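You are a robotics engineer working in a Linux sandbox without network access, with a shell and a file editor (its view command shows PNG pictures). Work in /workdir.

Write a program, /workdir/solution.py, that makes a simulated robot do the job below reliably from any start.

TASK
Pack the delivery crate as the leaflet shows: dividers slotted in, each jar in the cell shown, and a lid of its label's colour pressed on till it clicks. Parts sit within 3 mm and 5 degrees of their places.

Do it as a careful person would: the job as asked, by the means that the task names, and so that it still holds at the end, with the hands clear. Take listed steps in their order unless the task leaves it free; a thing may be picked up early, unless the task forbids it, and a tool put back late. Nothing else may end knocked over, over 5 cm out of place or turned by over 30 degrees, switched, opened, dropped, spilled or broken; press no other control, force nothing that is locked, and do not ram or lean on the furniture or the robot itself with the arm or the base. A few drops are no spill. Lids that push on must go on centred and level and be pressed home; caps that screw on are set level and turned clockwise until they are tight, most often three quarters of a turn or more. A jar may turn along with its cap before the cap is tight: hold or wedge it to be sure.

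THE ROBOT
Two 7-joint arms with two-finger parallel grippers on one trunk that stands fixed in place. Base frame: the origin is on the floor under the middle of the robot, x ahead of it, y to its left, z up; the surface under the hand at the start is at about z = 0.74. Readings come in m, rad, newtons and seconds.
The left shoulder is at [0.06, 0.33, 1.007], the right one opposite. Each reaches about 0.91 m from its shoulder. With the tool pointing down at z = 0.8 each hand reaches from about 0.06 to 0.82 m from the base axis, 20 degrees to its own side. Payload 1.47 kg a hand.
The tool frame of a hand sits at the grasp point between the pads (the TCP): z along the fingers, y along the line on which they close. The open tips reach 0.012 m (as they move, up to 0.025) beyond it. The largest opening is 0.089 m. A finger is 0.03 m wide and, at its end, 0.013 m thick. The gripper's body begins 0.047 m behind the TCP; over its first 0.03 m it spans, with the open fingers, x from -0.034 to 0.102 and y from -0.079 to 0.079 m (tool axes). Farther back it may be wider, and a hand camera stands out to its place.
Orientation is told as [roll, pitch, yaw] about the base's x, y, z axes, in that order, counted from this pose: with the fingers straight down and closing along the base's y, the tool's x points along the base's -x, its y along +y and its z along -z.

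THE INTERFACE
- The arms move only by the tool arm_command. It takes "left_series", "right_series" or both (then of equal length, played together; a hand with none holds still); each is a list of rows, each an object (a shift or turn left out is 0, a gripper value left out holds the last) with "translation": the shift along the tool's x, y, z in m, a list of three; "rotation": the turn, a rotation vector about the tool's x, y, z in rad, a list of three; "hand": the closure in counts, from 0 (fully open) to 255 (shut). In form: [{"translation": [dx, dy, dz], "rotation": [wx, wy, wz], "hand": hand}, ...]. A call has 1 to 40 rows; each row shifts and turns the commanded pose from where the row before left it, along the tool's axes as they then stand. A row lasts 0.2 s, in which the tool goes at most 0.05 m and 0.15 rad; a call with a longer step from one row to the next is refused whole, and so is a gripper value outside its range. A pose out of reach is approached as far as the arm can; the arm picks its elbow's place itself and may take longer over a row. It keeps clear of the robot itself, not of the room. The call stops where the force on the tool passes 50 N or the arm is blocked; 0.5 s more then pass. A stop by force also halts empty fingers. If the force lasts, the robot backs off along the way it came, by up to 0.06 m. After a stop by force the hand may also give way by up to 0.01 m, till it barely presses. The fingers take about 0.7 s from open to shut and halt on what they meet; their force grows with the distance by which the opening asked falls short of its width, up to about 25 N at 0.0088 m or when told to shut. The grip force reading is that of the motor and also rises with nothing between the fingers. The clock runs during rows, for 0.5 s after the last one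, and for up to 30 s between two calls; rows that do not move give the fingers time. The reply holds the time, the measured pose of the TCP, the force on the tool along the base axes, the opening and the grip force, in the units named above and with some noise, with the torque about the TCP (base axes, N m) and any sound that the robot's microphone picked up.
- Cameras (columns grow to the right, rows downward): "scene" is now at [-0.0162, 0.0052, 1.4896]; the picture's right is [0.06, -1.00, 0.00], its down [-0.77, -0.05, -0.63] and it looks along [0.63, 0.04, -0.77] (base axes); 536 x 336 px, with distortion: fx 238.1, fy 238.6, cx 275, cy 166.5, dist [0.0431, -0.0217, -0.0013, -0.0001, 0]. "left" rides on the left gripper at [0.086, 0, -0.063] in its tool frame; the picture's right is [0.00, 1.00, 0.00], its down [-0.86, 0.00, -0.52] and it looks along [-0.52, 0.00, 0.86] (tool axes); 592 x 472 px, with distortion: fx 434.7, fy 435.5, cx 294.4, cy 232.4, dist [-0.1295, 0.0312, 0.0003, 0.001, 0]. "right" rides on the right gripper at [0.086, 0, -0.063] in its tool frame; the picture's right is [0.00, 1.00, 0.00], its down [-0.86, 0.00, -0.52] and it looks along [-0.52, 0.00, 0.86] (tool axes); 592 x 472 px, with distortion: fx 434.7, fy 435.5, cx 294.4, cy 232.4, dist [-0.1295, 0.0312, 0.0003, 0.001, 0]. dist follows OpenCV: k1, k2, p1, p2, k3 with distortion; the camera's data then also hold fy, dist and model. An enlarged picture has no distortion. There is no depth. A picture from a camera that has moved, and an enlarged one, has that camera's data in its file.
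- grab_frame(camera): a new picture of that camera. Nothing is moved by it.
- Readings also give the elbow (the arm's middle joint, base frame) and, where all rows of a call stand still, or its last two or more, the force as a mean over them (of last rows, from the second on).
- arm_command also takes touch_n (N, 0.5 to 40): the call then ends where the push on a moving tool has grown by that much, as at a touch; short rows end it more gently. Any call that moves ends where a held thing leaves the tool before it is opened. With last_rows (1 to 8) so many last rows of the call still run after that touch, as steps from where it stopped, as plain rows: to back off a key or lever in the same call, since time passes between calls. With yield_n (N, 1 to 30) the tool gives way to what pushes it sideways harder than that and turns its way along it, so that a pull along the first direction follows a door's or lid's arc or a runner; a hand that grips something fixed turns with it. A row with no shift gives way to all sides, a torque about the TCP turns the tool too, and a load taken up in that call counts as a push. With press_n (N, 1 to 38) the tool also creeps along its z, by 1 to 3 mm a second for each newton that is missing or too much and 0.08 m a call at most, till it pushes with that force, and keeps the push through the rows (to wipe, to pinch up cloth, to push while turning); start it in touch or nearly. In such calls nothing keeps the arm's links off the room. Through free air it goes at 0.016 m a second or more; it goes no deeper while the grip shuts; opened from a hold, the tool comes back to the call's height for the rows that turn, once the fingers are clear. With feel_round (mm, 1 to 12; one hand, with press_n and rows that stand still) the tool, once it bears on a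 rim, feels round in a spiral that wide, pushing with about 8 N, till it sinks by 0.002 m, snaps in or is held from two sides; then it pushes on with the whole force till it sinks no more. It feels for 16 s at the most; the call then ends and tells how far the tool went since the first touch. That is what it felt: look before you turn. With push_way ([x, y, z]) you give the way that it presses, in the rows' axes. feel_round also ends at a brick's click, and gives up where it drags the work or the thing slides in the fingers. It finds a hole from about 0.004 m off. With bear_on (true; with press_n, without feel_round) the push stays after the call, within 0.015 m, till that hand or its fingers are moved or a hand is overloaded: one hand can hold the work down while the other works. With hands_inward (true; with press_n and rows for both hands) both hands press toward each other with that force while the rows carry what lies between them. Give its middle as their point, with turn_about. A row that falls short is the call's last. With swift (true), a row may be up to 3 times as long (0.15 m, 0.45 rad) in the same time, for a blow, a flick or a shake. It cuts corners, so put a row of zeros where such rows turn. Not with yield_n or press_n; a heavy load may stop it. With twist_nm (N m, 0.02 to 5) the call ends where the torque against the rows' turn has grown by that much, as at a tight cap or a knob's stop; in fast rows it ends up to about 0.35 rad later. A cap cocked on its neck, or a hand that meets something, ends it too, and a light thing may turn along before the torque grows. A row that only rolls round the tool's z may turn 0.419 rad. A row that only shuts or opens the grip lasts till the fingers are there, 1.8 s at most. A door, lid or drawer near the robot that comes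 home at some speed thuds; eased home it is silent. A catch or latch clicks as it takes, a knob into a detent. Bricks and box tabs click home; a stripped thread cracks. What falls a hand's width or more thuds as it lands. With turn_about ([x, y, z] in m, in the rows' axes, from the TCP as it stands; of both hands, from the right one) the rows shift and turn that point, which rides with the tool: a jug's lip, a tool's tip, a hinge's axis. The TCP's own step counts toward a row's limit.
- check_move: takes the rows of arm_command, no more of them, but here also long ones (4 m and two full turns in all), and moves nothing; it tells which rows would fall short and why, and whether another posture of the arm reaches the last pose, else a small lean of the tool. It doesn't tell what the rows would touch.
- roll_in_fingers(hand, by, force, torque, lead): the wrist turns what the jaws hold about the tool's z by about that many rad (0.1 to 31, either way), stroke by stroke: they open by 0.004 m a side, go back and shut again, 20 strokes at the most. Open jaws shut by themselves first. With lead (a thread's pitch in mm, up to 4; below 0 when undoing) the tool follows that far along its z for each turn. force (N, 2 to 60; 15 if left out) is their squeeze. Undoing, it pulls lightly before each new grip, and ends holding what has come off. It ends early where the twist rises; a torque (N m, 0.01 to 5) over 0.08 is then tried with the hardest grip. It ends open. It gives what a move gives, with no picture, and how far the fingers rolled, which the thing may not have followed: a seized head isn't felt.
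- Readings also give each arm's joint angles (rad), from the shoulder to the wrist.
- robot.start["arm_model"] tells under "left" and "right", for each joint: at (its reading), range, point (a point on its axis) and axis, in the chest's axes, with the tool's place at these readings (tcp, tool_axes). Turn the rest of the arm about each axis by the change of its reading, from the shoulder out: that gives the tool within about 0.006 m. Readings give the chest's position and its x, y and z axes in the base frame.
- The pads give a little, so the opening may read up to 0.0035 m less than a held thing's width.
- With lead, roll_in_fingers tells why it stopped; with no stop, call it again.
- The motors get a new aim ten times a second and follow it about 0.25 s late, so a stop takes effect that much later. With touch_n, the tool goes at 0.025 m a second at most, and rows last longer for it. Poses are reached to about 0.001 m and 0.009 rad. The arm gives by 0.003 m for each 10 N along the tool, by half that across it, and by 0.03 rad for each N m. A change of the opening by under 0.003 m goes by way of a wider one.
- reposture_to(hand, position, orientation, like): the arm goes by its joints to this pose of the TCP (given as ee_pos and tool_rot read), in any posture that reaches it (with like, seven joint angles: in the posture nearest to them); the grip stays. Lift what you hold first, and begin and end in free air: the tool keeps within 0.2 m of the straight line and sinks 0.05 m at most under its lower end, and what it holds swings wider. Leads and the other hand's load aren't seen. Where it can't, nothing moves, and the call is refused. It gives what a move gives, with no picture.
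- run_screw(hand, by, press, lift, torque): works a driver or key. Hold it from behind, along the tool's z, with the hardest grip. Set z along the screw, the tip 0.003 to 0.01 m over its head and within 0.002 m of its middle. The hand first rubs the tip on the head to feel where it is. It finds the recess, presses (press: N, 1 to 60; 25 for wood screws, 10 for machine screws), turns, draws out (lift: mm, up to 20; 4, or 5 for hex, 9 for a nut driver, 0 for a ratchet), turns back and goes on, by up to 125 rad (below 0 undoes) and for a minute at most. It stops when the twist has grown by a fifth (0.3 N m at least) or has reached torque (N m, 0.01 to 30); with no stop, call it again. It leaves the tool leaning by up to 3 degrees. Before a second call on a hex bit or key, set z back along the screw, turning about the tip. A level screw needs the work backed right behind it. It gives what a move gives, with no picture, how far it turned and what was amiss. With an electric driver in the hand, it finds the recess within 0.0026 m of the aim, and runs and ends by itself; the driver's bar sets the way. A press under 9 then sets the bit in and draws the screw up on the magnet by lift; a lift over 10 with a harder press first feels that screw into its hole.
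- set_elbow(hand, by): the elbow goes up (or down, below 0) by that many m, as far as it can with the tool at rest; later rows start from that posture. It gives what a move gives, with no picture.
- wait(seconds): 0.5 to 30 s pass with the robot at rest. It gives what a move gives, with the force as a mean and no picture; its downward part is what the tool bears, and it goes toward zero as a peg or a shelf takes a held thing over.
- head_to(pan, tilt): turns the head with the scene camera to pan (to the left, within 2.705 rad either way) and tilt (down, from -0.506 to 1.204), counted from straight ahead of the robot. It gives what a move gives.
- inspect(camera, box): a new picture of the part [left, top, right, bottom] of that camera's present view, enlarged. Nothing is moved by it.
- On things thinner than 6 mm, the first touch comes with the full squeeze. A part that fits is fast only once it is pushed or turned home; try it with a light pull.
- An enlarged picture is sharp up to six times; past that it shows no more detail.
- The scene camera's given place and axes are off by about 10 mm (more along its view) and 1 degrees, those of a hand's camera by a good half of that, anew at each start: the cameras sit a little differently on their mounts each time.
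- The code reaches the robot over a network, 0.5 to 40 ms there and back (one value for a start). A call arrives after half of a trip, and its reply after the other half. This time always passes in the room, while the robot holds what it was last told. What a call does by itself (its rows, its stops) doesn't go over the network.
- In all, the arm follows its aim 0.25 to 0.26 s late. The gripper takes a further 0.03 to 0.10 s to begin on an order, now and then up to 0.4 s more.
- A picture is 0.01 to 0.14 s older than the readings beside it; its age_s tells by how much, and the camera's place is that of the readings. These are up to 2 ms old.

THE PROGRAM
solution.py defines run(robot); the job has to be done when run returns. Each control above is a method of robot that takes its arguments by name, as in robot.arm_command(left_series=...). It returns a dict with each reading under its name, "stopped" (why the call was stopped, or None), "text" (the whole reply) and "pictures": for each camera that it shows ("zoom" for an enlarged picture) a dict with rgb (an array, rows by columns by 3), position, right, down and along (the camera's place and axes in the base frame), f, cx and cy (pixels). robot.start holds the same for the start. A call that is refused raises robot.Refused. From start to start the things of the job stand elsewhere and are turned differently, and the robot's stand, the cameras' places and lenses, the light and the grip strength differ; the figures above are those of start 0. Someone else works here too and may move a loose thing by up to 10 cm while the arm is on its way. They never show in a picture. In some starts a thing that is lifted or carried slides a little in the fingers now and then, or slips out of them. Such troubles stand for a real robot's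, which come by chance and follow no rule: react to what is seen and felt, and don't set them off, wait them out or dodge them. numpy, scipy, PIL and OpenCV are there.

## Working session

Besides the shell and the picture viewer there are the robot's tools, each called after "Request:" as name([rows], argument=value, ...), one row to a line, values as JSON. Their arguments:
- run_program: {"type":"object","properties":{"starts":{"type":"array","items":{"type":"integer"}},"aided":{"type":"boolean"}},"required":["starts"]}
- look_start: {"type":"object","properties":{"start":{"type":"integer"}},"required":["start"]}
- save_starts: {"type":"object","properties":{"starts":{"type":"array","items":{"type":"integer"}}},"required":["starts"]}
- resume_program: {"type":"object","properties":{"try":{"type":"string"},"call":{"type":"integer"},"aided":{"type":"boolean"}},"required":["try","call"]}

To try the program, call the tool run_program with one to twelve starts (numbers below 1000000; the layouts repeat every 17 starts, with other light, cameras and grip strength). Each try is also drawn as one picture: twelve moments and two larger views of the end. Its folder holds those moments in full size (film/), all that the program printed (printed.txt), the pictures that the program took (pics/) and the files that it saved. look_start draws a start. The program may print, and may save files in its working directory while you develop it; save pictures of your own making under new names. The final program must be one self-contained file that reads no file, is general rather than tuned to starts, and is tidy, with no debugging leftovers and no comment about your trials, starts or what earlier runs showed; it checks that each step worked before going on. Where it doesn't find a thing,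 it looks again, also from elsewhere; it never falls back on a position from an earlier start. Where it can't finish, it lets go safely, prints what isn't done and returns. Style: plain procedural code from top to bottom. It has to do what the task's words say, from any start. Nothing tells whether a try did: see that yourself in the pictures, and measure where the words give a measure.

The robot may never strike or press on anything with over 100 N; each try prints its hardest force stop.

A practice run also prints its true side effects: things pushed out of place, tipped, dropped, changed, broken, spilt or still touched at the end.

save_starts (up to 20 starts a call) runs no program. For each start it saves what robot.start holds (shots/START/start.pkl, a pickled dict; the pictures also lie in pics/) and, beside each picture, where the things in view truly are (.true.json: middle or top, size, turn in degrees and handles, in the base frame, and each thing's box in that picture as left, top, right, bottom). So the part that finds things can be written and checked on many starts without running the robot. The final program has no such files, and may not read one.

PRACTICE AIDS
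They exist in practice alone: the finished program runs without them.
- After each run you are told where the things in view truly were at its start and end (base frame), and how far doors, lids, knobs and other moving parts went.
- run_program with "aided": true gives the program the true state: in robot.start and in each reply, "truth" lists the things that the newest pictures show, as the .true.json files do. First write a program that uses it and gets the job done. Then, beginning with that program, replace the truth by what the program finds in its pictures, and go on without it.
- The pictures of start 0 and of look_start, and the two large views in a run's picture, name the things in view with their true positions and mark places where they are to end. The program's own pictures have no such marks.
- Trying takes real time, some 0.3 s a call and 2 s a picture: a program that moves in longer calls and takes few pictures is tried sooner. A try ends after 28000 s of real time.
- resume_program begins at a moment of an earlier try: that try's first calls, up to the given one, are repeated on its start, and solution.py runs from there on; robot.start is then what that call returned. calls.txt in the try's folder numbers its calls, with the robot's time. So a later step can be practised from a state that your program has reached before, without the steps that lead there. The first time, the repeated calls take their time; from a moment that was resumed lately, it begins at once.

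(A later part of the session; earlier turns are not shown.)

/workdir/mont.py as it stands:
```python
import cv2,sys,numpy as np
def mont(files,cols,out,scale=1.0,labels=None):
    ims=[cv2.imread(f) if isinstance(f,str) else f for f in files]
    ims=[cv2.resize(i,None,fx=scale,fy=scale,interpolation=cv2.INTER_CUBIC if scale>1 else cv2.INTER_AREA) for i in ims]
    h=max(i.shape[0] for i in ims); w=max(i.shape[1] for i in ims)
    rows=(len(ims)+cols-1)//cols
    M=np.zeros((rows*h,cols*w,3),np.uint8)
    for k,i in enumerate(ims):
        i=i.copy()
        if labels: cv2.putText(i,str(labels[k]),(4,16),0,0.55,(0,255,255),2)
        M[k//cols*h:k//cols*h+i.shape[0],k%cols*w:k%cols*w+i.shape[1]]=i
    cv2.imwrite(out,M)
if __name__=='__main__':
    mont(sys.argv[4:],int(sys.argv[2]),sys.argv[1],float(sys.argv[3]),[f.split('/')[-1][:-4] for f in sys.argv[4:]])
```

```bash
cd /workdir && cat src/65_survey.py src/70_take.py
```

```text
# ---------------------------------------------------------------- looking round

def middle_zoom(robot, y=0.0):
    return zoom(robot, (0.33, y - 0.27, TABLE), (0.80, y + 0.27, TABLE + 0.04))


def side_zoom(robot, hand):
    return zoom(robot, (0.38, -SIDE[hand] * 0.06, TABLE), (0.95, SIDE[hand] * 0.65, TABLE + 0.06))


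def close_zoom(robot, pose):
    return zoom(robot, pose[:3, 3] - (0.12, 0.165, 0), pose[:3, 3] + (0.1, 0.165, 0.12))


def crate_zoom(robot):
    return close_zoom(robot, known["crate"]["pose"])


def look_from(robot, hand, tool):
    """The picture of an empty hand's camera from a tool pose."""
    if known["reading"][hand + "_width"] < WIDE_OPEN - 0.005:
        set_opening(robot, hand, WIDE_OPEN)
    travel(robot, hand, tool)
    return look(robot, hand)


def measure_crate(robot, attempt):
    """Finds the crate and which way it faces, and sets the cameras right by looking at it from several sides."""
    known['tag'] = 'zc'  #dev
    aside = (0, -0.12, 0.12)[attempt % 3]
    first = middle_zoom(robot, aside)
    crate, share = find_crate(first)
    if share < 0.6:
        raise Trouble("the crate is not in sight")
    views = []
    known['tag'] = 'cal'  #dev
    for hand in SIDE:
        for yaw, lean, distance, x, y in ((90, 0, 0.33, 0, 0.03), (180, 0, 0.28, 0.045, -0.03), (180, 0, 0.28, -0.045, 0.03),
                                          (270, 0, 0.33, 0, 0), (200, 30, 0.27, 0, 0)):
            tool = viewpoint(hand, crate[:3, 3] + (x, SIDE[hand] * y, CRATE_H), yaw, lean, distance)
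            while stretch(hand, tool) > 0.635:
                tool = shifted(tool, (-0.007, SIDE[hand] * 0.007, 0))
            views.append(look_from(robot, hand, tool))
        park(robot, hand)
    known['tag'] = 'zc'  #dev
    views.append(middle_zoom(robot, aside))
    before, share = match_crate(first, crate, 0.012)
    if refit(views[-1:], "wood", crate_shape, before, [1e-4] * 6, reaches=(1.5,))[1][0] < 0.8 * share:
        raise Trouble("the crate was moved while it was being measured")
    crate, shares = calibrate(views, crate)
    log('cal', six(crate), np.array(shares))  #dev
    if np.median(shares) < 0.7:
        raise Trouble("the cameras do not agree about the crate")
    known["crate"]["pose"] = max((crate, crate @ flat(0, 0, 0, np.pi)), key=lambda pose: dots_on_front(views, pose))
    log('dots', dots_on_front(views, crate), dots_on_front(views, crate @ flat(0, 0, 0, np.pi)))  #dev


def read_leaflet(robot, attempt):
    """Reads from the leaflet's plan which colour goes into which cell."""
    known['tag'] = 'zf'  #dev
    if attempt == 0:
        found = find_plan(zoom(robot, (0.80, -0.30, TABLE), (0.98, 0.26, 0.98)))
    else:
        hand = "right" if attempt % 2 else "left"
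        found = find_plan(look_from(robot, hand, viewpoint(hand, np.array([0.86, 0.05 * attempt - 0.15, 0.78]), 170, 52, 0.33)))
        park(robot, hand)
    if found is None:
        raise Trouble("the leaflet's plan cannot be read")
    known["plan"] = found[0]
    known["things"].append({"kind": "leaflet", "pose": found[1]})
    log('plan', found[0], six(found[1]))  #dev


def find_dividers(robot, attempt):
    """Finds the four dividers in their rack."""
    known['tag'] = 'zc'  #dev
    rack, share = find_rack(middle_zoom(robot, known["crate"]["pose"][1, 3] + (0, -0.12, 0.12)[attempt % 3]))
    log('rack', six(rack), share)  #dev
    if share < 0.5:
        raise Trouble("the dividers are not in sight")
    known["things"] += [{"kind": kind, "pose": pose} for kind, pose in rack_places(rack) + [("rack", rack)]]


def survey(robot, attempt):
    """Finds the crate, the trays and every loose part anew; with each attempt the hands look from other places."""
    park(robot, *SIDE)
    known['tag'] = 'zc'  #dev
    views = [middle_zoom(robot, known["crate"]["pose"][1, 3])]
    seek_crate(views[0])
    if known["held"]:
        return
    note_rack(views[0])
    known["things"] = [thing for thing in known["things"] if thing["kind"] != "tray"]
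    for hand in SIDE:
        known['tag'] = 'zs'  #dev
        views.append(side_zoom(robot, hand))
        tray, share = find_tray(views[-1], hand)
        log('  tray', hand, six(tray), '%.2f' % share)  #dev
        if share > 0.4:
            known["things"].append({"kind": "tray", "pose": tray})
    known['tag'] = 'side'  #dev
    for hand in SIDE:
        for x, y, yaw, lean in (((0.52, 0.36, 90, 0), (0.70, 0.30, 90, 0)), ((0.50, 0.30, 180, 0), (0.76, 0.25, 170, 50)),
                                ((0.55, 0.25, 270, 0), (0.72, 0.05, 135, 40)))[attempt % 3]:
            views.append(look_from(robot, hand, viewpoint(hand, np.array([x, SIDE[hand] * y, 0.78]), yaw, lean, 0.36)))
        park(robot, hand)
    note_round(views)
    refit_trays(views)
    for thing in known["things"]:
        if thing.get("astray"):
            # Where it was last counts as a place too, for it may be hidden there.
            places = [(apart(place, thing["pose"]), place) for place in stray_places(views, thing)] + [(0.12, thing["pose"])]
            log('  stray places', thing["kind"], *[six(place[1])[:2].round() for place in places])  #dev
            thing["pose"] = min(places, key=lambda entry: entry[0] + count_near(entry[1], known["sought"]))[1]


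def examine(robot, hand, thing, yaw):
    """The picture of a standing thing from a hand's camera, which goes to a good place for it."""
    tool = choose_viewpoint(hand, thing, yaw)
    if tool is None:
        raise Trouble(f"the {thing['kind']} is out of reach")
    return look_from(robot, hand, tool)


def scrutinise(robot, thing):
    """Finds how a stray part lies, by looking at it from all sides that can be reached."""
    target = np.r_[thing["pose"][:2, 3], TABLE + 0.03]
    hand = "left" if target[1] > known["crate"]["pose"][1, 3] else "right"
    park(robot, *SIDE)
    known['tag'] = 'stray'  #dev
    views = [close_zoom(robot, flat(*target[:2], TABLE))]
    for yaw in (45, 125, 205, 285):
        options = [(0.0001 * abs(lean) + 0.0001 * abs(turn), viewpoint(hand, target, yaw + turn, lean, 0.31))
                   for lean in (-8, 10, 35, 60) for turn in (0, -25, 25)]
        tool = best_tool(hand, options, None, WIDE_OPEN, rise=0)[1]
        if tool is not None:
            views.append(look_from(robot, hand, tool))
    refit_trays(views)
    known["sought"].append(thing["pose"])
    find_stray(views, thing)
    known["sought"].pop()


# ---------------------------------------------------------------- taking parts up

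def close_on(robot, hand, thing, tool, width):
    """Shuts the fingers on a part that they were to grip with the tool at a pose, and notes how they hold it."""
    opening = set_opening(robot, hand, 0)
    log('  shut', diff(tool_of(hand), tool)[:3], st(hand))  #dev
    if not -0.004 < opening - width < 0.0015:
        raise Trouble(f"the fingers did not close on the {thing['kind']}")
    # The pads bring the part to their middle; along them it stays where it was.
    miss = inverse(tool_of(hand)) @ tool
    hold = frame(miss[:3, 3] * (1, 0, 1), rot(rotvec(miss[:3, :3]) * (0, 1, 0))) @ inverse(tool) @ thing["pose"]
    known["held"] = {"hand": hand, "thing": thing, "hold": hold, "width": width, "from": thing["pose"]}


def grip(robot, hand, thing, tool):
    """Closes the fingers on a part that rests somewhere; one that stands gets a last look from just above."""
    width = stance(thing["kind"], thing["pose"])[2][1]
    stands = tilt_of(thing["pose"]) < 6 * DEG
    grasp, up = inverse(upright(thing["pose"])) @ tool, unit(UP - tool[2, 1] * tool[:3, 1])
    log('grasp', thing["kind"], thing.get("colour"), hand, six(tool)[:3], 'lean %.0f yaw %.0f' % (tipping(tool) / DEG, tip_and_yaw(hand, tool)[1] / DEG), 'room %.1f' % (1e3 * clearance(tool, obstacles(tool, thing), to_take(width), width)))  #dev
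    travel(robot, hand, shifted(tool, up * 0.045 + UP * (RISE - 0.045)))
    set_opening(robot, hand, to_take(width))
    touched = feel_to(robot, hand, tool[:3, 3] + up * 0.045, 2, 0.005)
    if stands:
        known['tag'] = 'hover'  #dev
        if not thing.get("astray") and (thing["kind"] != "jar" or tipping(tool) < 25 * DEG):
            refit_thing([look(robot, hand)], thing, 0.006)
        thing["pose"] = upright(thing["pose"])
        tool = thing["pose"] @ grasp
    settle(robot, hand, shifted(tool, up * 0.042), 0.001, 2)
    for short, step in ((0.012, 0.004), (0, 0.0015)):
        touched = touched or feel_to(robot, hand, tool[:3, 3] + up * short, 2, step)
    if touched and (tool_of(hand)[:3, 3] - tool[:3, 3]) @ up > 0.003:
        known["felt"].append(apply(tool_of(hand), [(0, s * (to_take(width) / 2 + 0.007), finger_reach(width)) for s in (-1, 1)]))
        raise Trouble("the fingers met something")
    close_on(robot, hand, thing, tool, width)


def shove(robot, thing):
    """Pushes a part that the fingers cannot get round towards open ground."""
    way, far, hand, tool = choose_shove(thing)
    log('shove', thing["kind"], six(thing["pose"]), way, far, hand, apply(tool, UP * finger_reach(0)) * 1e3, tipping(tool) / DEG)  #dev
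    travel(robot, hand, shifted(tool, UP * RISE))
    set_opening(robot, hand, 0)
    if not lower(robot, hand, tool[2, 3] + 0.008, 2, 0.005):
        settle(robot, hand, shifted(tool, UP * 0.007), 0.001, 2)
        if lower(robot, hand, tool[2, 3], 1.5, 0.0008):
            log('  rests', diff(tool_of(hand), tool), st(hand))  #dev
            settle(robot, hand, shifted(tool_of(hand), UP * 0.0015), tries=1)
        log('  from', diff(tool_of(hand), tool)[:3])  #dev
        start = tool_of(hand)
        feel_to(robot, hand, start[:3, 3] + way * (far + 0.006), 4, 0.003)
        log('  shoved', diff(tool_of(hand), tool)[:3], known["reading"]["stopped"])  #dev
        thing["pose"] = shifted(thing["pose"], way * max(apart(tool_of(hand), start) - 0.006, 0))
    lift(robot, hand, RISE)


def pick(robot, kind, colour, goal):
    """Lifts a loose part of a kind and colour: a stray one first, else the one that is easiest to put at the goal."""
    def grasp_for(thing):
        merit, hand, tool = choose_grasp(thing, goal)
        if hand is None:
            merit, hand, tool = choose_grasp(thing)
            merit = max(merit, -0.02) - 0.02
        return merit - 0.03 * count_near(thing["pose"], known["tried"]), hand, tool

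    thing = max(loose(kind, colour), key=lambda thing: 1 if thing.get("astray") else grasp_for(thing)[0])
    known["tried"].append(thing["pose"])
    try:
        for _ in range(4):
            if thing.get("astray"):
                scrutinise(robot, thing)
            else:
                known['tag'] = 'view'  #dev
                _, hand, tool = grasp_for(thing)
                hand = hand or ("left" if thing["pose"][1, 3] > 0 else "right")
                view = examine(robot, hand, thing, None if tool is None else tip_and_yaw(hand, tool)[1])
                refit_thing([view], thing, 0.024)
                if kind == "lid":
                    refit_trays([view])
            _, hand, tool = grasp_for(thing)
            if hand is not None:
                break
            shove(robot, thing)
        else:
            raise Trouble(f"there is no way to grip the {kind}")
        grip(robot, hand, thing, tool)
    except Trouble:
        thing["astray"] = True
        raise
    thing["astray"] = False
    known.update(tried=[], sought=[])
    lift(robot, hand, goal_rise(thing["pose"]))


def carry(robot, goal):
    """Carries the held thing to above a goal, and returns the turn with which it is to be set there."""
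    tool = choose_placing(goal)
    if tool is None:
        raise Trouble("there is no room for the hand")
    travel(robot, known["held"]["hand"], shifted(tool, UP * goal_rise(goal)))
    return inverse(goal) @ tool @ known["held"]["hold"]


def tool_for(pose):
    """The tool pose at which the held thing has a pose."""
    return pose @ inverse(known["held"]["hold"])


def let_go(robot, place=None):
    """Opens the fingers, notes the thing as packed if it has reached its place, and lifts the hand clear."""
    hand, thing, width = (known["held"][key] for key in ("hand", "thing", "width"))
    thing["pose"], known["held"] = upright(held_pose()), None
    if place is not None:
        thing["place"], thing["pose"][2, 3] = place, TABLE + place[2, 3]
    set_opening(robot, hand, to_leave(width))
    lift(robot, hand, goal_rise(thing["pose"]) + 0.005)


def set_down(robot, tool, doubt):
    """Lowers the held thing till it stands; the ground must be met within the doubt of the tool's height."""
    hand = known["held"]["hand"]
    early = lower(robot, hand, tool[2, 3] + doubt + 0.002, 2, 0.004)
    if not early:
        settle(robot, hand, shifted(tool, UP * (doubt + 0.002)))
    stands = not early and lower(robot, hand, tool[2, 3] - doubt - 0.004, 3, 0.001)
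    log('  down', diff(tool_of(hand), tool), early, stands, st(hand)[-60:])  #dev
    if not stands:
        raise Trouble("it did not come to stand where it should")


def free_spot(goal):
    """A spot on a tray where the held thing can be stood, and taken from to the goal with another grasp; or None."""
    thing = known["held"]["thing"]
    inner = level_grid((0.04 - TRAY_L / 2, 0.04 - TRAY_W / 2), (TRAY_L / 2 - 0.04, TRAY_W / 2 - 0.04), 0.015, TRAY_FLOOR)
    spots = [frame(place) for tray in things_of("tray") for place in apply(tray["pose"], inner.reshape(-1, 3))]
    rooms = [np.linalg.norm((obstacles(spot, thing) - spot[:3, 3])[:, :2], axis=1).min() for spot in spots]
    for room, spot in sorted(zip(rooms, spots), key=lambda entry: -entry[0] + 0.1 * apart(entry[1], held_pose())):
        thing["pose"] = spot
        if room > 0.04 and not count_near(spot, known["tried"]) and choose_placing(spot) is not None and choose_grasp(thing, goal)[1] is not None:
            return spot
    return None


def set_aside(robot, spot):
    """Stands the held thing on a spot of a tray."""
    log('aside', six(spot))  #dev
    thing = known["held"]["thing"]
    known["tried"].append(spot)
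    set_down(robot, tool_for(spot @ carry(robot, spot)), 0.012)
    known["tried"].clear()
    let_go(robot)
    thing["pose"][2, 3] = spot[2, 3]


def hand_over(robot):
    """Passes the held part to the other hand, so that it hangs the right way up."""
    giver, thing, given = (known["held"][key] for key in ("hand", "thing", "width"))
    taker, width, origin = OTHER[giver], KINDS[thing["kind"]]["size"][1], known["held"]["from"]
    offering, taking = choose_meeting()
    if offering is None:
        raise Trouble(f"the {thing['kind']} cannot be passed to the other hand")
    log('meet', giver, six(offering), six(taking))  #dev
    travel(robot, giver, frame(offering[:3, 3], tool_of(giver)[:3, :3]))
    move(robot, giver, offering, step=0.025)
    grasp = inverse(offering @ known["held"]["hold"]) @ taking
    set_opening(robot, taker, WIDE_OPEN)
    move(robot, taker, taking @ frame(-UP * 0.11))
    known['tag'] = 'meet'  #dev
    refit_held([look(robot, hand) for hand in SIDE])
    thing["pose"] = held_pose()
    taking = thing["pose"] @ grasp
    set_opening(robot, taker, to_take(width) + 0.004)
    move(robot, taker, taking @ frame(-UP * 0.045), step=0.02)
    settle(robot, taker, taking @ frame(-UP * 0.045), 0.001, 2)
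    try:
        if feel_to(robot, taker, taking[:3, 3], 2, 0.003):
            raise Trouble("the hands met")
        close_on(robot, taker, thing, taking, width)
    finally:
        leaving = giver if holds(taker) else taker
        set_opening(robot, leaving, to_take(given if holds(taker) else width))
        move(robot, leaving, tool_of(leaving) @ frame(-UP * 0.1), step=0.01)
        park(robot, leaving)
    known["held"]["from"] = origin
```

```bash
cd /workdir && cat src/75_put.py src/80_run.py dev.py
```

```text
# ---------------------------------------------------------------- putting parts in their places

def slot_in(robot, place, again):
    """Lowers the held divider into its slots; where it catches, it is measured again and tried a little aside."""
    hand, thing, crate = known["held"]["hand"], known["held"]["thing"], known["crate"]
    along = 0.0
    for attempt, aside in enumerate((0, 0, 0.0005, -0.0005, 0.001, -0.001)):
        if attempt or again:
            # Over the crate's far half the scene camera sees it side-on.
            show = shifted(crate["pose"], (0.03, 0, 0.06))
            lower(robot, hand, tool_for(show @ carry(robot, show))[2, 3], 2, 0.005)
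            known['tag'] = 'faceon'  #dev
            refit_held([look(robot, hand), crate_zoom(robot)])
            lift(robot, hand, 0.05)
        turn = carry(robot, crate["pose"] @ place)
        entry = (CRATE_H - CRATE_FLOOR if thing["kind"] == "long divider" else HIGH) + 0.0025
        feel_to(robot, hand, tool_for(crate["pose"] @ place @ turn)[:3, 3] + UP * (entry + 0.008), 2, 0.005)
        known['tag'] = 'over'  #dev
        refit_crate([look(robot, hand), crate_zoom(robot)])
        # A short divider has to meet the long one's notch as well as its own slots.
        towards = sum(((inverse(crate["pose"]) @ other["pose"])[:3, 3] * (0.4, 0.4, 0)
                       for other in things_of("long divider") if other is not thing), np.zeros(3))
        tool = tool_for(crate["pose"] @ shifted(place, towards.clip(-0.0004, 0.0004)) @ turn @ frame((along, aside, 0)))
        settle(robot, hand, shifted(tool, UP * entry))
        log('  try', along, aside, diff(tool_of(hand), tool))  #dev
        for height, force in ((0.038, 2), (0.024, 2.5), (0.016, 2.5), (0.005, 4)):
            caught = all(lower(robot, hand, tool[2, 3] + height, force, 0.0012) for _ in range(2))
            play(robot, hand, rest(4))
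            twist = known["reading"][hand + "_torque"] @ held_pose()[:3, 1]
            log('   at', height, diff(tool_of(hand), tool)[:3], caught, '%.2f' % twist, st(hand)[10:45])  #dev
            if caught or abs(twist) > 0.12:
                along += 0.0005 * np.sign(twist) * (abs(twist) > 0.12)
                break
        else:
            stands = lower(robot, hand, tool[2, 3] - 0.012, 6, 0.001)
            log('   floor', diff(tool_of(hand), tool)[:3], stands)  #dev
            if stands and tool_of(hand)[2, 3] < tool[2, 3] + 0.003:
                return let_go(robot, place)
        lift(robot, hand, tool[2, 3] + 0.1 - tool_of(hand)[2, 3])
    raise Trouble("the divider did not go into its slots")


def stand_in(robot, place):
    """Stands the held jar in the middle of its cell."""
    hand, crate = known["held"]["hand"], known["crate"]
    turn = carry(robot, crate["pose"] @ place)
    known['tag'] = 'over'  #dev
    views = [crate_zoom(robot), look(robot, hand)]
    refit_held(views)
    refit_crate(views)
    tool = tool_for(crate["pose"] @ place @ turn)
    settle(robot, hand, shifted(tool, UP * 0.09), 0.001, 2)
    set_down(robot, tool, 0.005)
    let_go(robot, place)


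def press_on(robot, place, again):
    """Sets the held lid level on the middle of its jar and presses it home."""
    hand, jar, seat = known["held"]["hand"], jar_under(place), frame(UP * LID_SEAT)
    if again:
        measure(robot, OTHER[hand], jar)
    turn = carry(robot, jar["pose"] @ seat)
    known['tag'] = 'over'  #dev
    views = [look(robot, hand), crate_zoom(robot)]
    refit_held(views[:1])
    refit_crate(views)
    tool = tool_for(jar["pose"] @ seat @ turn)
    settle(robot, hand, shifted(tool, UP * 0.03), 0.001, 1)
    if lower(robot, hand, tool[2, 3] + 0.017, 2, 0.003):
        raise Trouble("something is in the lid's way")
    known["heard"] = ""
    for aside in 0.001 * np.array([(0, 0), (0, 0), (1, 0), (-1, 0), (0, 1), (0, -1)])[:6 if again else 2]:
        settle(robot, hand, shifted(tool, (*aside, 0.016)))
        lower(robot, hand, tool[2, 3] - 0.012, 2, 0.001)
        log('  press', aside, diff(tool_of(hand), tool), st(hand)[-30:])  #dev
        if tool_of(hand)[2, 3] < tool[2, 3] + 0.006:
            break
        lift(robot, hand, 0.005)
    else:
        raise Trouble("the lid catches on the jar's rim")
    for force in (12, 24):
        lower(robot, hand, tool[2, 3] - 0.012, 4 if "snap" in known["heard"] else force, 0.001)
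        log('  press', force, diff(tool_of(hand), tool)[:3], st(hand)[-30:])  #dev
        if "snap" in known["heard"]:
            return let_go(robot, place)
    raise Trouble("the lid did not click")


def jar_under(place):
    return next(jar for jar in things_of("jar") if "place" in jar and apart(jar["place"], place) < 0.01)


def measure(robot, hand, thing):
    """Measures a packed part and the crate with an empty hand's camera and the scene camera."""
    known['tag'] = 'after'  #dev
    views = [examine(robot, hand, thing, tip_and_yaw(hand, tool_of(hand))[1]), crate_zoom(robot)]
    refit_crate(views)
    refit_thing(views, thing)


def confirm(robot, hand, thing):
    """Measures a packed part in its place; a jar that is not well within its limits is eased over."""
    for last in (False, False, True):
        measure(robot, hand, thing)
        far, angle = misplacement(thing)
        log('PLACED', thing["kind"], thing.get("colour"), six(inverse(known["crate"]["pose"] @ thing["place"]) @ thing["pose"])[:5], '%.1f %.1f' % (far * 1e3, angle / DEG))  #dev
        if far < (0.003 if last or thing["kind"] in DIVIDERS else 0.002) and angle < 3 * DEG:
            return
        goal = known["crate"]["pose"] @ thing["place"]
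        _, hand, tool = choose_grasp(thing, goal)
        if last or hand is None or thing["kind"] in DIVIDERS:
            break
        grip(robot, hand, thing, tool)
        lift(robot, hand, 0.005)
        set_down(robot, tool_for(flat(*goal[:3, 3], yaw_of(held_pose()))), 0.003)
        let_go(robot, thing["place"])
    raise Trouble(f"the {thing['kind']} does not sit in its place")


# ---------------------------------------------------------------- the job

def back_off(robot):
    """After a step that failed, opens empty fingers that are shut and lifts the hands over everything."""
    for hand in SIDE:
        lowest = apply(held_pose(), KINDS[known["held"]["thing"]["kind"]]["points"])[:, 2].min() if holds(hand) else tool_of(hand)[2, 3] - 0.025
        if not holds(hand) and known["reading"][hand + "_grip_force"] > 10:
            set_opening(robot, hand, known["reading"][hand + "_width"] + 0.012)
        if lowest < TABLE + RISE - 0.01:
            lift(robot, hand, TABLE + RISE - lowest)


def keep_trying(robot, step, tries):
    """Does a step till it works; it is told how often it has failed."""
    for attempt in range(tries):
        try:
            if attempt:
                back_off(robot)
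            return step(robot, attempt)
        except Trouble as trouble:
            log('TROUBLE', trouble, known["reading"]["stopped"], known["heard"][-20:])  #dev
            reason = trouble
    raise reason


def fetch(robot, kind, colour, goal):
    """Gets a part into a hand that holds it the right way for putting it at the goal."""
    for _ in range(5):
        if not known["held"]:
            pick(robot, kind, colour, goal)
        if tipping(tool_for(goal)) < (KINDS[kind]["lean"] + 4) * DEG and choose_placing(goal) is not None:
            return
        spot = free_spot(goal) if kind in ROUND else None
        if spot is None:
            hand_over(robot)
        else:
            set_aside(robot, spot)
    raise Trouble("no grasp reaches its place")


def pack(robot, attempt, kind, colour, place):
    """Brings one part to its place in the crate and makes sure that it sits there."""
    thing = next((thing for thing in things_of(kind) if thing.get("place") is place), None)
    if thing is None and not loose(kind, colour) and attempt > 2:
        known["things"].append({"kind": kind, "colour": colour, "pose": known["crate"]["pose"], "astray": True})
    if attempt:
        survey(robot, attempt - 1)
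    if thing is None or is_held(thing):
        if not known["held"] and not loose(kind, colour):
            raise Trouble(f"no loose {kind} for it is in sight")
        fetch(robot, kind, colour, known["crate"]["pose"] @ place)
        known["hand"], thing = known["held"]["hand"], known["held"]["thing"]
        if kind in DIVIDERS:
            slot_in(robot, place, attempt > 0)
        elif kind == "jar" or "place" in thing:
            stand_in(robot, place)
        else:
            press_on(robot, place, attempt > 0)
    confirm(robot, known["hand"], thing)
    known.update(tried=[], sought=[], felt=[])


def leaflet_steps():
    """The parts in the leaflet's order, as (name, kind, colour, place in the crate)."""
    steps = [("the long divider", "long divider", None, flat(0, 0, CRATE_FLOOR))]
    steps += [(f"short divider {k + 1}", "short divider", None, flat((k - 1) * PITCH, 0, CRATE_FLOOR, np.pi / 2)) for k in range(3)]
    for row, name in enumerate(("back", "front")):
        cells = [(known["plan"][4 * row + k], flat((k - 1.5) * PITCH, (0.5 - row) * PITCH, CRATE_FLOOR)) for k in range(4)]
        # Each hand begins with the cell farthest from it: the jars come from the left, the lids from the right.
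        cells.sort(key=lambda cell: (known["crate"]["pose"] @ cell[1])[1, 3])
        steps += [(f"the {name} row's {colour} jar", "jar", colour, place) for colour, place in cells]
        steps += [(f"the {name} row's {colour} lid", "lid", colour, shifted(place, UP * LID_SEAT)) for colour, place in cells[::-1]]
    return steps


def check_all(robot, attempt):
    """Looks over the packed crate once more, and sees to every lid that is not plainly in its place."""
    park(robot, *SIDE)
    known['tag'] = 'end'  #dev
    seek_crate(middle_zoom(robot, known["crate"]["pose"][1, 3]))
    view = crate_zoom(robot)
    refit_crate([view])
    lids = [lid for lid in things_of("lid") if "place" in lid]
    for lid in lids:
        refit_thing([view], lid)
        log('FINAL', lid["colour"], six(inverse(known["crate"]["pose"] @ lid["place"]) @ lid["pose"])[:3])  #dev
    for lid in lids:
        if misplacement(lid)[0] > 0.0022:
            confirm(robot, known["hand"], lid)


def withdraw(robot, attempt):
    """Puts back what is still held and parks both hands."""
    back_off(robot)
    if known["held"]:
        hand, origin = known["held"]["hand"], known["held"]["from"]
        if attempt == 0:
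            origin = origin @ carry(robot, origin)
        lower(robot, hand, tool_for(origin)[2, 3] - 0.02, 3, 0.002)
        let_go(robot)
    park(robot, *SIDE)


def run(robot):
    robot = Spy(robot)  #dev
    crate = {"kind": "crate", "pose": np.eye(4)}
    known.update(reading=robot.start, heard="", held=None, hand="right", crate=crate, things=[crate], tried=[], sought=[], felt=[],
                 offset={hand: np.zeros(6) for hand in SIDE}, mount={camera: np.zeros(6) for camera in ("left", "right", "scene")})
    for camera in known["mount"]:
        known["scene"] = make_view(robot.start["pictures"][camera], camera, robot.start)
    to_do = ["the dividers", "the jars", "the lids"]
    try:
        keep_trying(robot, withdraw, 2)
        for step in (measure_crate, read_leaflet, find_dividers, survey):
            keep_trying(robot, step, 5)
        steps = leaflet_steps()
        to_do = [step[0] for step in steps] + ["the last check"]
        for _, kind, colour, place in steps:
            checkpoint(len(to_do))  #dev
            keep_trying(robot, functools.partial(pack, kind=kind, colour=colour, place=place), 7)
            to_do.pop(0)
        keep_trying(robot, check_all, 3)
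        print("The crate is packed.")
    except Trouble as trouble:
        print(f"Stopped because {trouble}. Not done: {', '.join(to_do)}.")
    finally:  #dev
        dump()  #dev
    try:
        keep_trying(robot, withdraw, 3)
    except Trouble as trouble:
        print(f"The hands are not parked because {trouble}.")
import pickle, time, base64
SHOTS = []; STATES = {}
LOG = open('log.txt', 'w')
NC = [0]; TRUTH = [None]
def log(*a):
    print('%6.1f #%d' % (known['reading']['clock'], NC[0]), *a, file=LOG, flush=True)
np.set_printoptions(precision=2, suppress=True, linewidth=200)
_mv = make_view
def make_view(picture, camera, reading):
    v = _mv(picture, camera, reading)
    SHOTS.append((dict(picture, rgb=cv2.imencode('.png', picture['rgb'])[1].tobytes()), camera, {k: x for k, x in reading.items() if k not in ('pictures', 'text')}, known.get('tag'), snap(), TRUTH[0], NC[0]))
    if len(SHOTS) >= 30: dump()
    return v
def snap():
    return pickle.dumps({k: x for k, x in known.items() if k not in ('reading', 'scene', 'robot')})
def checkpoint(name):
    STATES[NC[0]] = (name, snap())
def dump():
    pickle.dump(SHOTS, open('shots_%04d.pkl' % NC[0], 'ab')); SHOTS.clear(); pickle.dump(STATES, open('states.pkl', 'wb'))
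def six(p):
    return np.r_[p[:3, 3] * 1e3, rotvec(p[:3, :3]) / DEG]
def diff(a, b):
    return np.r_[(a[:3, 3] - b[:3, 3]) * 1e3, rotvec(a[:3, :3] @ b[:3, :3].T) / DEG]
TEXT = open('text.txt', 'w')
class Spy:
    def __init__(s, r): s.r = r; s.start = r.start; s.Refused = r.Refused
    def __getattr__(s, n):
        def f(**k):
            NC[0] += 1
            o = getattr(s.r, n)(**k)
            print('#%d' % NC[0], n, {a: (len(b) if 'series' in a else b) for a, b in k.items()}, '\n', o['text'] if n not in ('grab_frame', 'inspect') else '', file=TEXT, flush=True)
            if 'truth' in o and n in ('inspect', 'grab_frame'): TRUTH[0] = o['truth']
            return o
        return f
def st(h):
    r = known['reading']
    return 'stop=%s F=%s T=%s w=%.1f g=%.0f %s' % (r['stopped'], r.get(h + '_mean force', r[h + '_contact_force']), r[h + '_torque'], r[h + '_width'] * 1e3, r[h + '_grip_force'], {k: x for k, x in r.items() if 'sound' in k or 'felt' in k or 'heard' in k} or '')
```

```bash
cd /workdir && cat main_stuck.py && cat ed.py lo.py lg.sh && ls runs | tail -30 && cat t43.py
```

```text
# ---- dev experiment: the lid that sits on the tray's rim
import os
def choose_pin(hand):
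    holder, part = OTHER[hand], held_pose()
    tray = min(things_of("tray"), key=lambda tray: apart(tray["pose"], part))
    inner = level_grid((0.03 - TRAY_L / 2, 0.03 - TRAY_W / 2), (TRAY_L / 2 - 0.03, TRAY_W / 2 - 0.03), 0.015, TRAY_FLOOR)
    options = []
    for spot, lean in itertools.product(apply(tray["pose"], inner.reshape(-1, 3)), (0, 0.4, 0.7, 0.9)):
        tool = tool_at(spot + UP * (0.004 + 0.015 * np.sin(lean)), np.arctan2(*(SHOULDER[hand] - spot)[1::-1]), lean) @ frame(-UP * finger_reach(0))
        options.append((0.2 * apart(frame(spot), part), tool))
    known["felt"].append(points_in(hand_boxes(tool_of(holder), WIDE_OPEN, 0.01), 0.01))
    tool = best_tool(hand, sorted(options, key=lambda option: option[0]), None, 0, rise=0.07)[1]
    known["felt"].pop()
    return tool

def both():
    return 'R %s %s | L %s' % (six(tool_of('right'))[:3], st('right'), st('left')[:70])

def pin(robot):
    tool = choose_pin('left'); log('pin', six(tool), tipping(tool) / DEG, stretch('left', tool))
    set_opening(robot, 'left', 0)
    move(robot, 'left', shifted(tool, UP * 0.16) @ frame(-UP * 0.1), shifted(tool, UP * 0.07))
    lower(robot, 'left', tool[2, 3] - 0.012, 3, 0.003)
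    play(robot, 'left', rows_by('left', -UP * 0.003, 0.001) + rest(3)); log('pinned', both())

def unpin(robot):
    lift(robot, 'left', 0.07); move(robot, 'left', shifted(tool_of('left'), UP * 0.09) @ frame(-UP * 0.1))

def step(robot, shift=(0, 0, 0), turn=(0, 0, 0), about=None, n=2, what=''):
    t = tool_of('right'); about = t[:3, 3] if about is None else about
    move_ = frame(np.array(about) + shift) @ frame(axes=rot(np.array(turn) * DEG)) @ frame(-np.array(about))
    poses = [frame(np.array(about) + np.array(shift) * k / n) @ frame(axes=rot(np.array(turn) * DEG * k / n)) @ frame(-np.array(about)) @ t for k in range(n + 1)]
    rows = [{'translation': (inverse(a) @ b)[:3, 3].tolist(), 'rotation': rotvec((inverse(a) @ b)[:3, :3]).tolist()} for a, b in zip(poses, poses[1:])]
    play(robot, 'right', rows + rest(4)); log(what, shift, turn, both())
    return known['reading']['right_mean force'][2] if 'right_mean force' in known['reading'] else 0

def shot(robot):
    known['tag'] = 'exp'; close_zoom(robot, flat(.6, -.4, TABLE)); look(robot, 'right')

def run(robot):
    robot = Spy(robot)
    crate = {"kind": "crate", "pose": np.eye(4)}
    known.update(reading=robot.start, heard="", held=None, hand="right", crate=crate, things=[crate], tried=[], sought=[], felt=[],
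                 offset={hand: np.zeros(6) for hand in SIDE}, mount={camera: np.zeros(6) for camera in ("left", "right", "scene")})
    for camera in known["mount"]:
        known["scene"] = make_view(robot.start["pictures"][camera], camera, robot.start)
    variant = int(os.getcwd().split('start')[-1]) // 17 % 6
    log('variant', variant)
    try:
        keep_trying(robot, withdraw, 2)
        for one in (measure_crate, read_leaflet, find_dividers, survey):
            keep_trying(robot, one, 5)
        thing = min(things_of('lid'), key=lambda t: apart(t['pose'], flat(.646, -.449, 0)))
        refit_thing([examine(robot, 'right', thing, -np.pi * .75)], thing, 0.024)
        yaw = -90 if variant != 5 else -135
        tool = min((t for c, t in grasps('lid', thing['pose'], 0)), key=lambda t: abs(tip_and_yaw('right', t)[1] / DEG - (-180 if variant != 5 else -143)))
        grip(robot, 'right', thing, tool)
        z0 = tool_of('right')[2, 3]; c = held_pose()[:3, 3]
        for k in range(4): step(robot, (0, 0, 0.003), what='lift')
        shot(robot)
        step(robot, (0, 0, z0 - tool_of('right')[2, 3]), n=4, what='back')
        if variant in (0, 5):
            pin(robot)
            for k in range(12):
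                if step(robot, (0, 0, 0.002), what='pull') < -24: break
            shot(robot)
            for k in range(3): take_reading(robot.wait(seconds=3)); log('wait', both())
        if variant == 1:
            pin(robot)
            for k in range(8):
                step(robot, (0, 0, 0.002), what='pull')
                step(robot, turn=(0, 0, 6)); step(robot, turn=(0, 0, -12), n=4); step(robot, turn=(0, 0, 6))
        if variant == 2:
            pin(robot)
            for k in range(8):
                step(robot, (0, 0, 0.002), what='pull')
                step(robot, (0.004, 0, 0)); step(robot, (-0.008, 0, 0), n=4); step(robot, (0.004, 0, 0))
        if variant == 3:
            for k in range(8):
                step(robot, turn=(-3, 0, 0), about=np.r_[c[0], c[1] + 0.03, 0.744], what='roll')
            shot(robot)
            step(robot, turn=(24, 0, 0), about=np.r_[c[0], c[1] + 0.03, 0.756], n=8, what='unroll')
        if variant == 4:
            for k in range(5):
                step(robot, (0, 0, 0.001), what='up')
                step(robot, turn=(0, 8, 0), about=c, n=3); step(robot, turn=(0, -16, 0), about=c, n=6); step(robot, turn=(0, 8, 0), about=c, n=3)
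        shot(robot)
        if variant in (0, 1, 2, 5): unpin(robot)
        step(robot, (0, 0, z0 + 0.025 - tool_of('right')[2, 3]), n=6, what='test')
        shot(robot)
    except Trouble as trouble:
        print(f"Stopped because {trouble}."); shot(robot)
    finally:
        dump()
def sub(f,a,b,n=1):
    p='/workdir/src/'+f if not f.startswith('/') else f
    s=open(p).read(); assert a in s,(f,a[:60]); open(p,'w').write(s.replace(a,b) if n==0 else s.replace(a,b,n))
def cut(f,a,b,new):
    p='/workdir/src/'+f; s=open(p).read(); i=s.index(a); j=s.index(b,i) if b else len(s); open(p,'w').write(s[:i]+new+s[j:])
import glob,pickle,time,json,sys,os
for f in sorted(glob.glob('/workdir/src/*.py')): exec(compile(open(f).read(),f,'exec'))
from mont import mont
np.set_printoptions(precision=2,suppress=True,linewidth=200)
def reset(): known['mount']={c:np.zeros(6) for c in('left','right','scene')}; known['offset']={c:np.zeros(6) for c in SIDE}
reset()
def shots(run,lo=0,hi=10**9):
    S=[]
    for f in sorted(glob.glob(f'/workdir/runs/{run}/shots_*.pkl')):
        if int(f[-8:-4])<lo: continue
        fh=open(f,'rb')
        while fh.peek(1):
            for s in pickle.load(fh):
                if lo<=s[6]<=hi: s[0]['rgb']=cv2.imdecode(np.frombuffer(s[0]['rgb'],np.uint8),1); S.append(s)
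        if int(f[-8:-4])>hi: break
    return S
def load(run,lo=0,hi=10**9):
    V=[]
    for k,s in enumerate(shots(run,lo,hi)):
        if len(s)>4: known.update(pickle.loads(s[4]))
        v=make_view(*s[:3]); v['tag']=s[3]; v['raw']=s[0]['rgb']; v['n']=k; v['reading']=s[2]; v['snap']=s[4] if len(s)>4 else None; v['truth']=s[5] if len(s)>5 else None; v['call']=s[6] if len(s)>6 else None; V.append(v)
    return V
def truth(start): return json.load(open(f'/workdir/shots/{start%17}/pics/000_scene.true.json'))['things']
def bgr(v): return v['raw'][...,::-1].copy()
def draw(im,v,shape,pose,col=(255,0,255),bl=()):
    for p in edge_points(v,shape,pose,eye_of(v),bl)[1]:
        x,y=np.round(p).astype(int); im[y,x]=col
    return im

def restore(v):
    known.update(pickle.loads(v['snap'])); known['reading']=v['reading']
def log(*a): print(*a)
def six(p): return np.r_[p[:3, 3] * 1e3, rotvec(p[:3, :3]) / DEG]
def diff(a, b): return np.r_[(a[:3, 3] - b[:3, 3]) * 1e3, rotvec(a[:3, :3] @ b[:3, :3].T) / DEG]
#!/bin/sh
sed -E 's/stop=stopped in row [0-9]+ \([a-z]+ hand\): //; s/the force on the tool changed by as much as was asked.*tool got/TOUCH/; s/ +/ /g; s/np.float64//g' runs/$1/log.txt
016_start0
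016_start1
016_start11
016_start12
016_start14
016_start15
016_start2
016_start3
016_start5
016_start6
016_start8
016_start9
017_start102
017_start103
017_start104
017_start105
017_start107
017_start109
017_start111
017_start113
017_start114
017_start115
017_start116
017_start117
018_start14
018_start31
018_start48
018_start65
018_start82
018_start99
exec(open("lo.py").read())
C=pickle.load(open('tmp/jars.pkl','rb'))
def outline(eye,parts):
    facing, half = np.arctan2(eye[1], eye[0]), np.arccos(min(1, JAR_R / max(np.hypot(eye[0], eye[1]), 1e-6)))
    e=[]
    for k,(radius,low,high,end,way) in enumerate(((JAR_R,0.002,0.016,0.0005,1),(0.0237,0.070,0.077,JAR_H,-1))):
        if k not in parts[1]: continue
        if 'f' in parts[0]: e+=flanks(radius,low,high,facing,half)
        if 'a' in parts[0]:
            mid=facing if way*(eye[2]-end)>0 else facing+np.pi
            e.append(arc(radius,end,mid-1.2,mid+1.2,-1,way,30))
    return np.vstack(e)
for run,call,S,P in C:
    known.update(pickle.loads(S[-1][4])); known['reading']=S[-1][2]; V=[make_view(*s[:3]) for s in S]
    t=[t for t in known['things'] if t.get('astray')][0]; bl=solids(P[0],t) if '107' not in run else []
    print(run,call,'tilt %.0f %.0f'%tuple(tilt_of(p)/DEG for p in P),end=' ')
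    for parts in (('f',(0,)),('a',(0,)),('f',(1,)),('a',(1,)),('fa',(0,1))):
        print(parts[0],*parts[1],np.array([match_scores(V,'any',lambda e:outline(e,parts),p,[p],bl,1.2)[0] for p in P]),end=' ')
    print('old',np.array([match_scores(V,'glass',jar_shape,p,[p],bl,1.2)[0] for p in P]))
```

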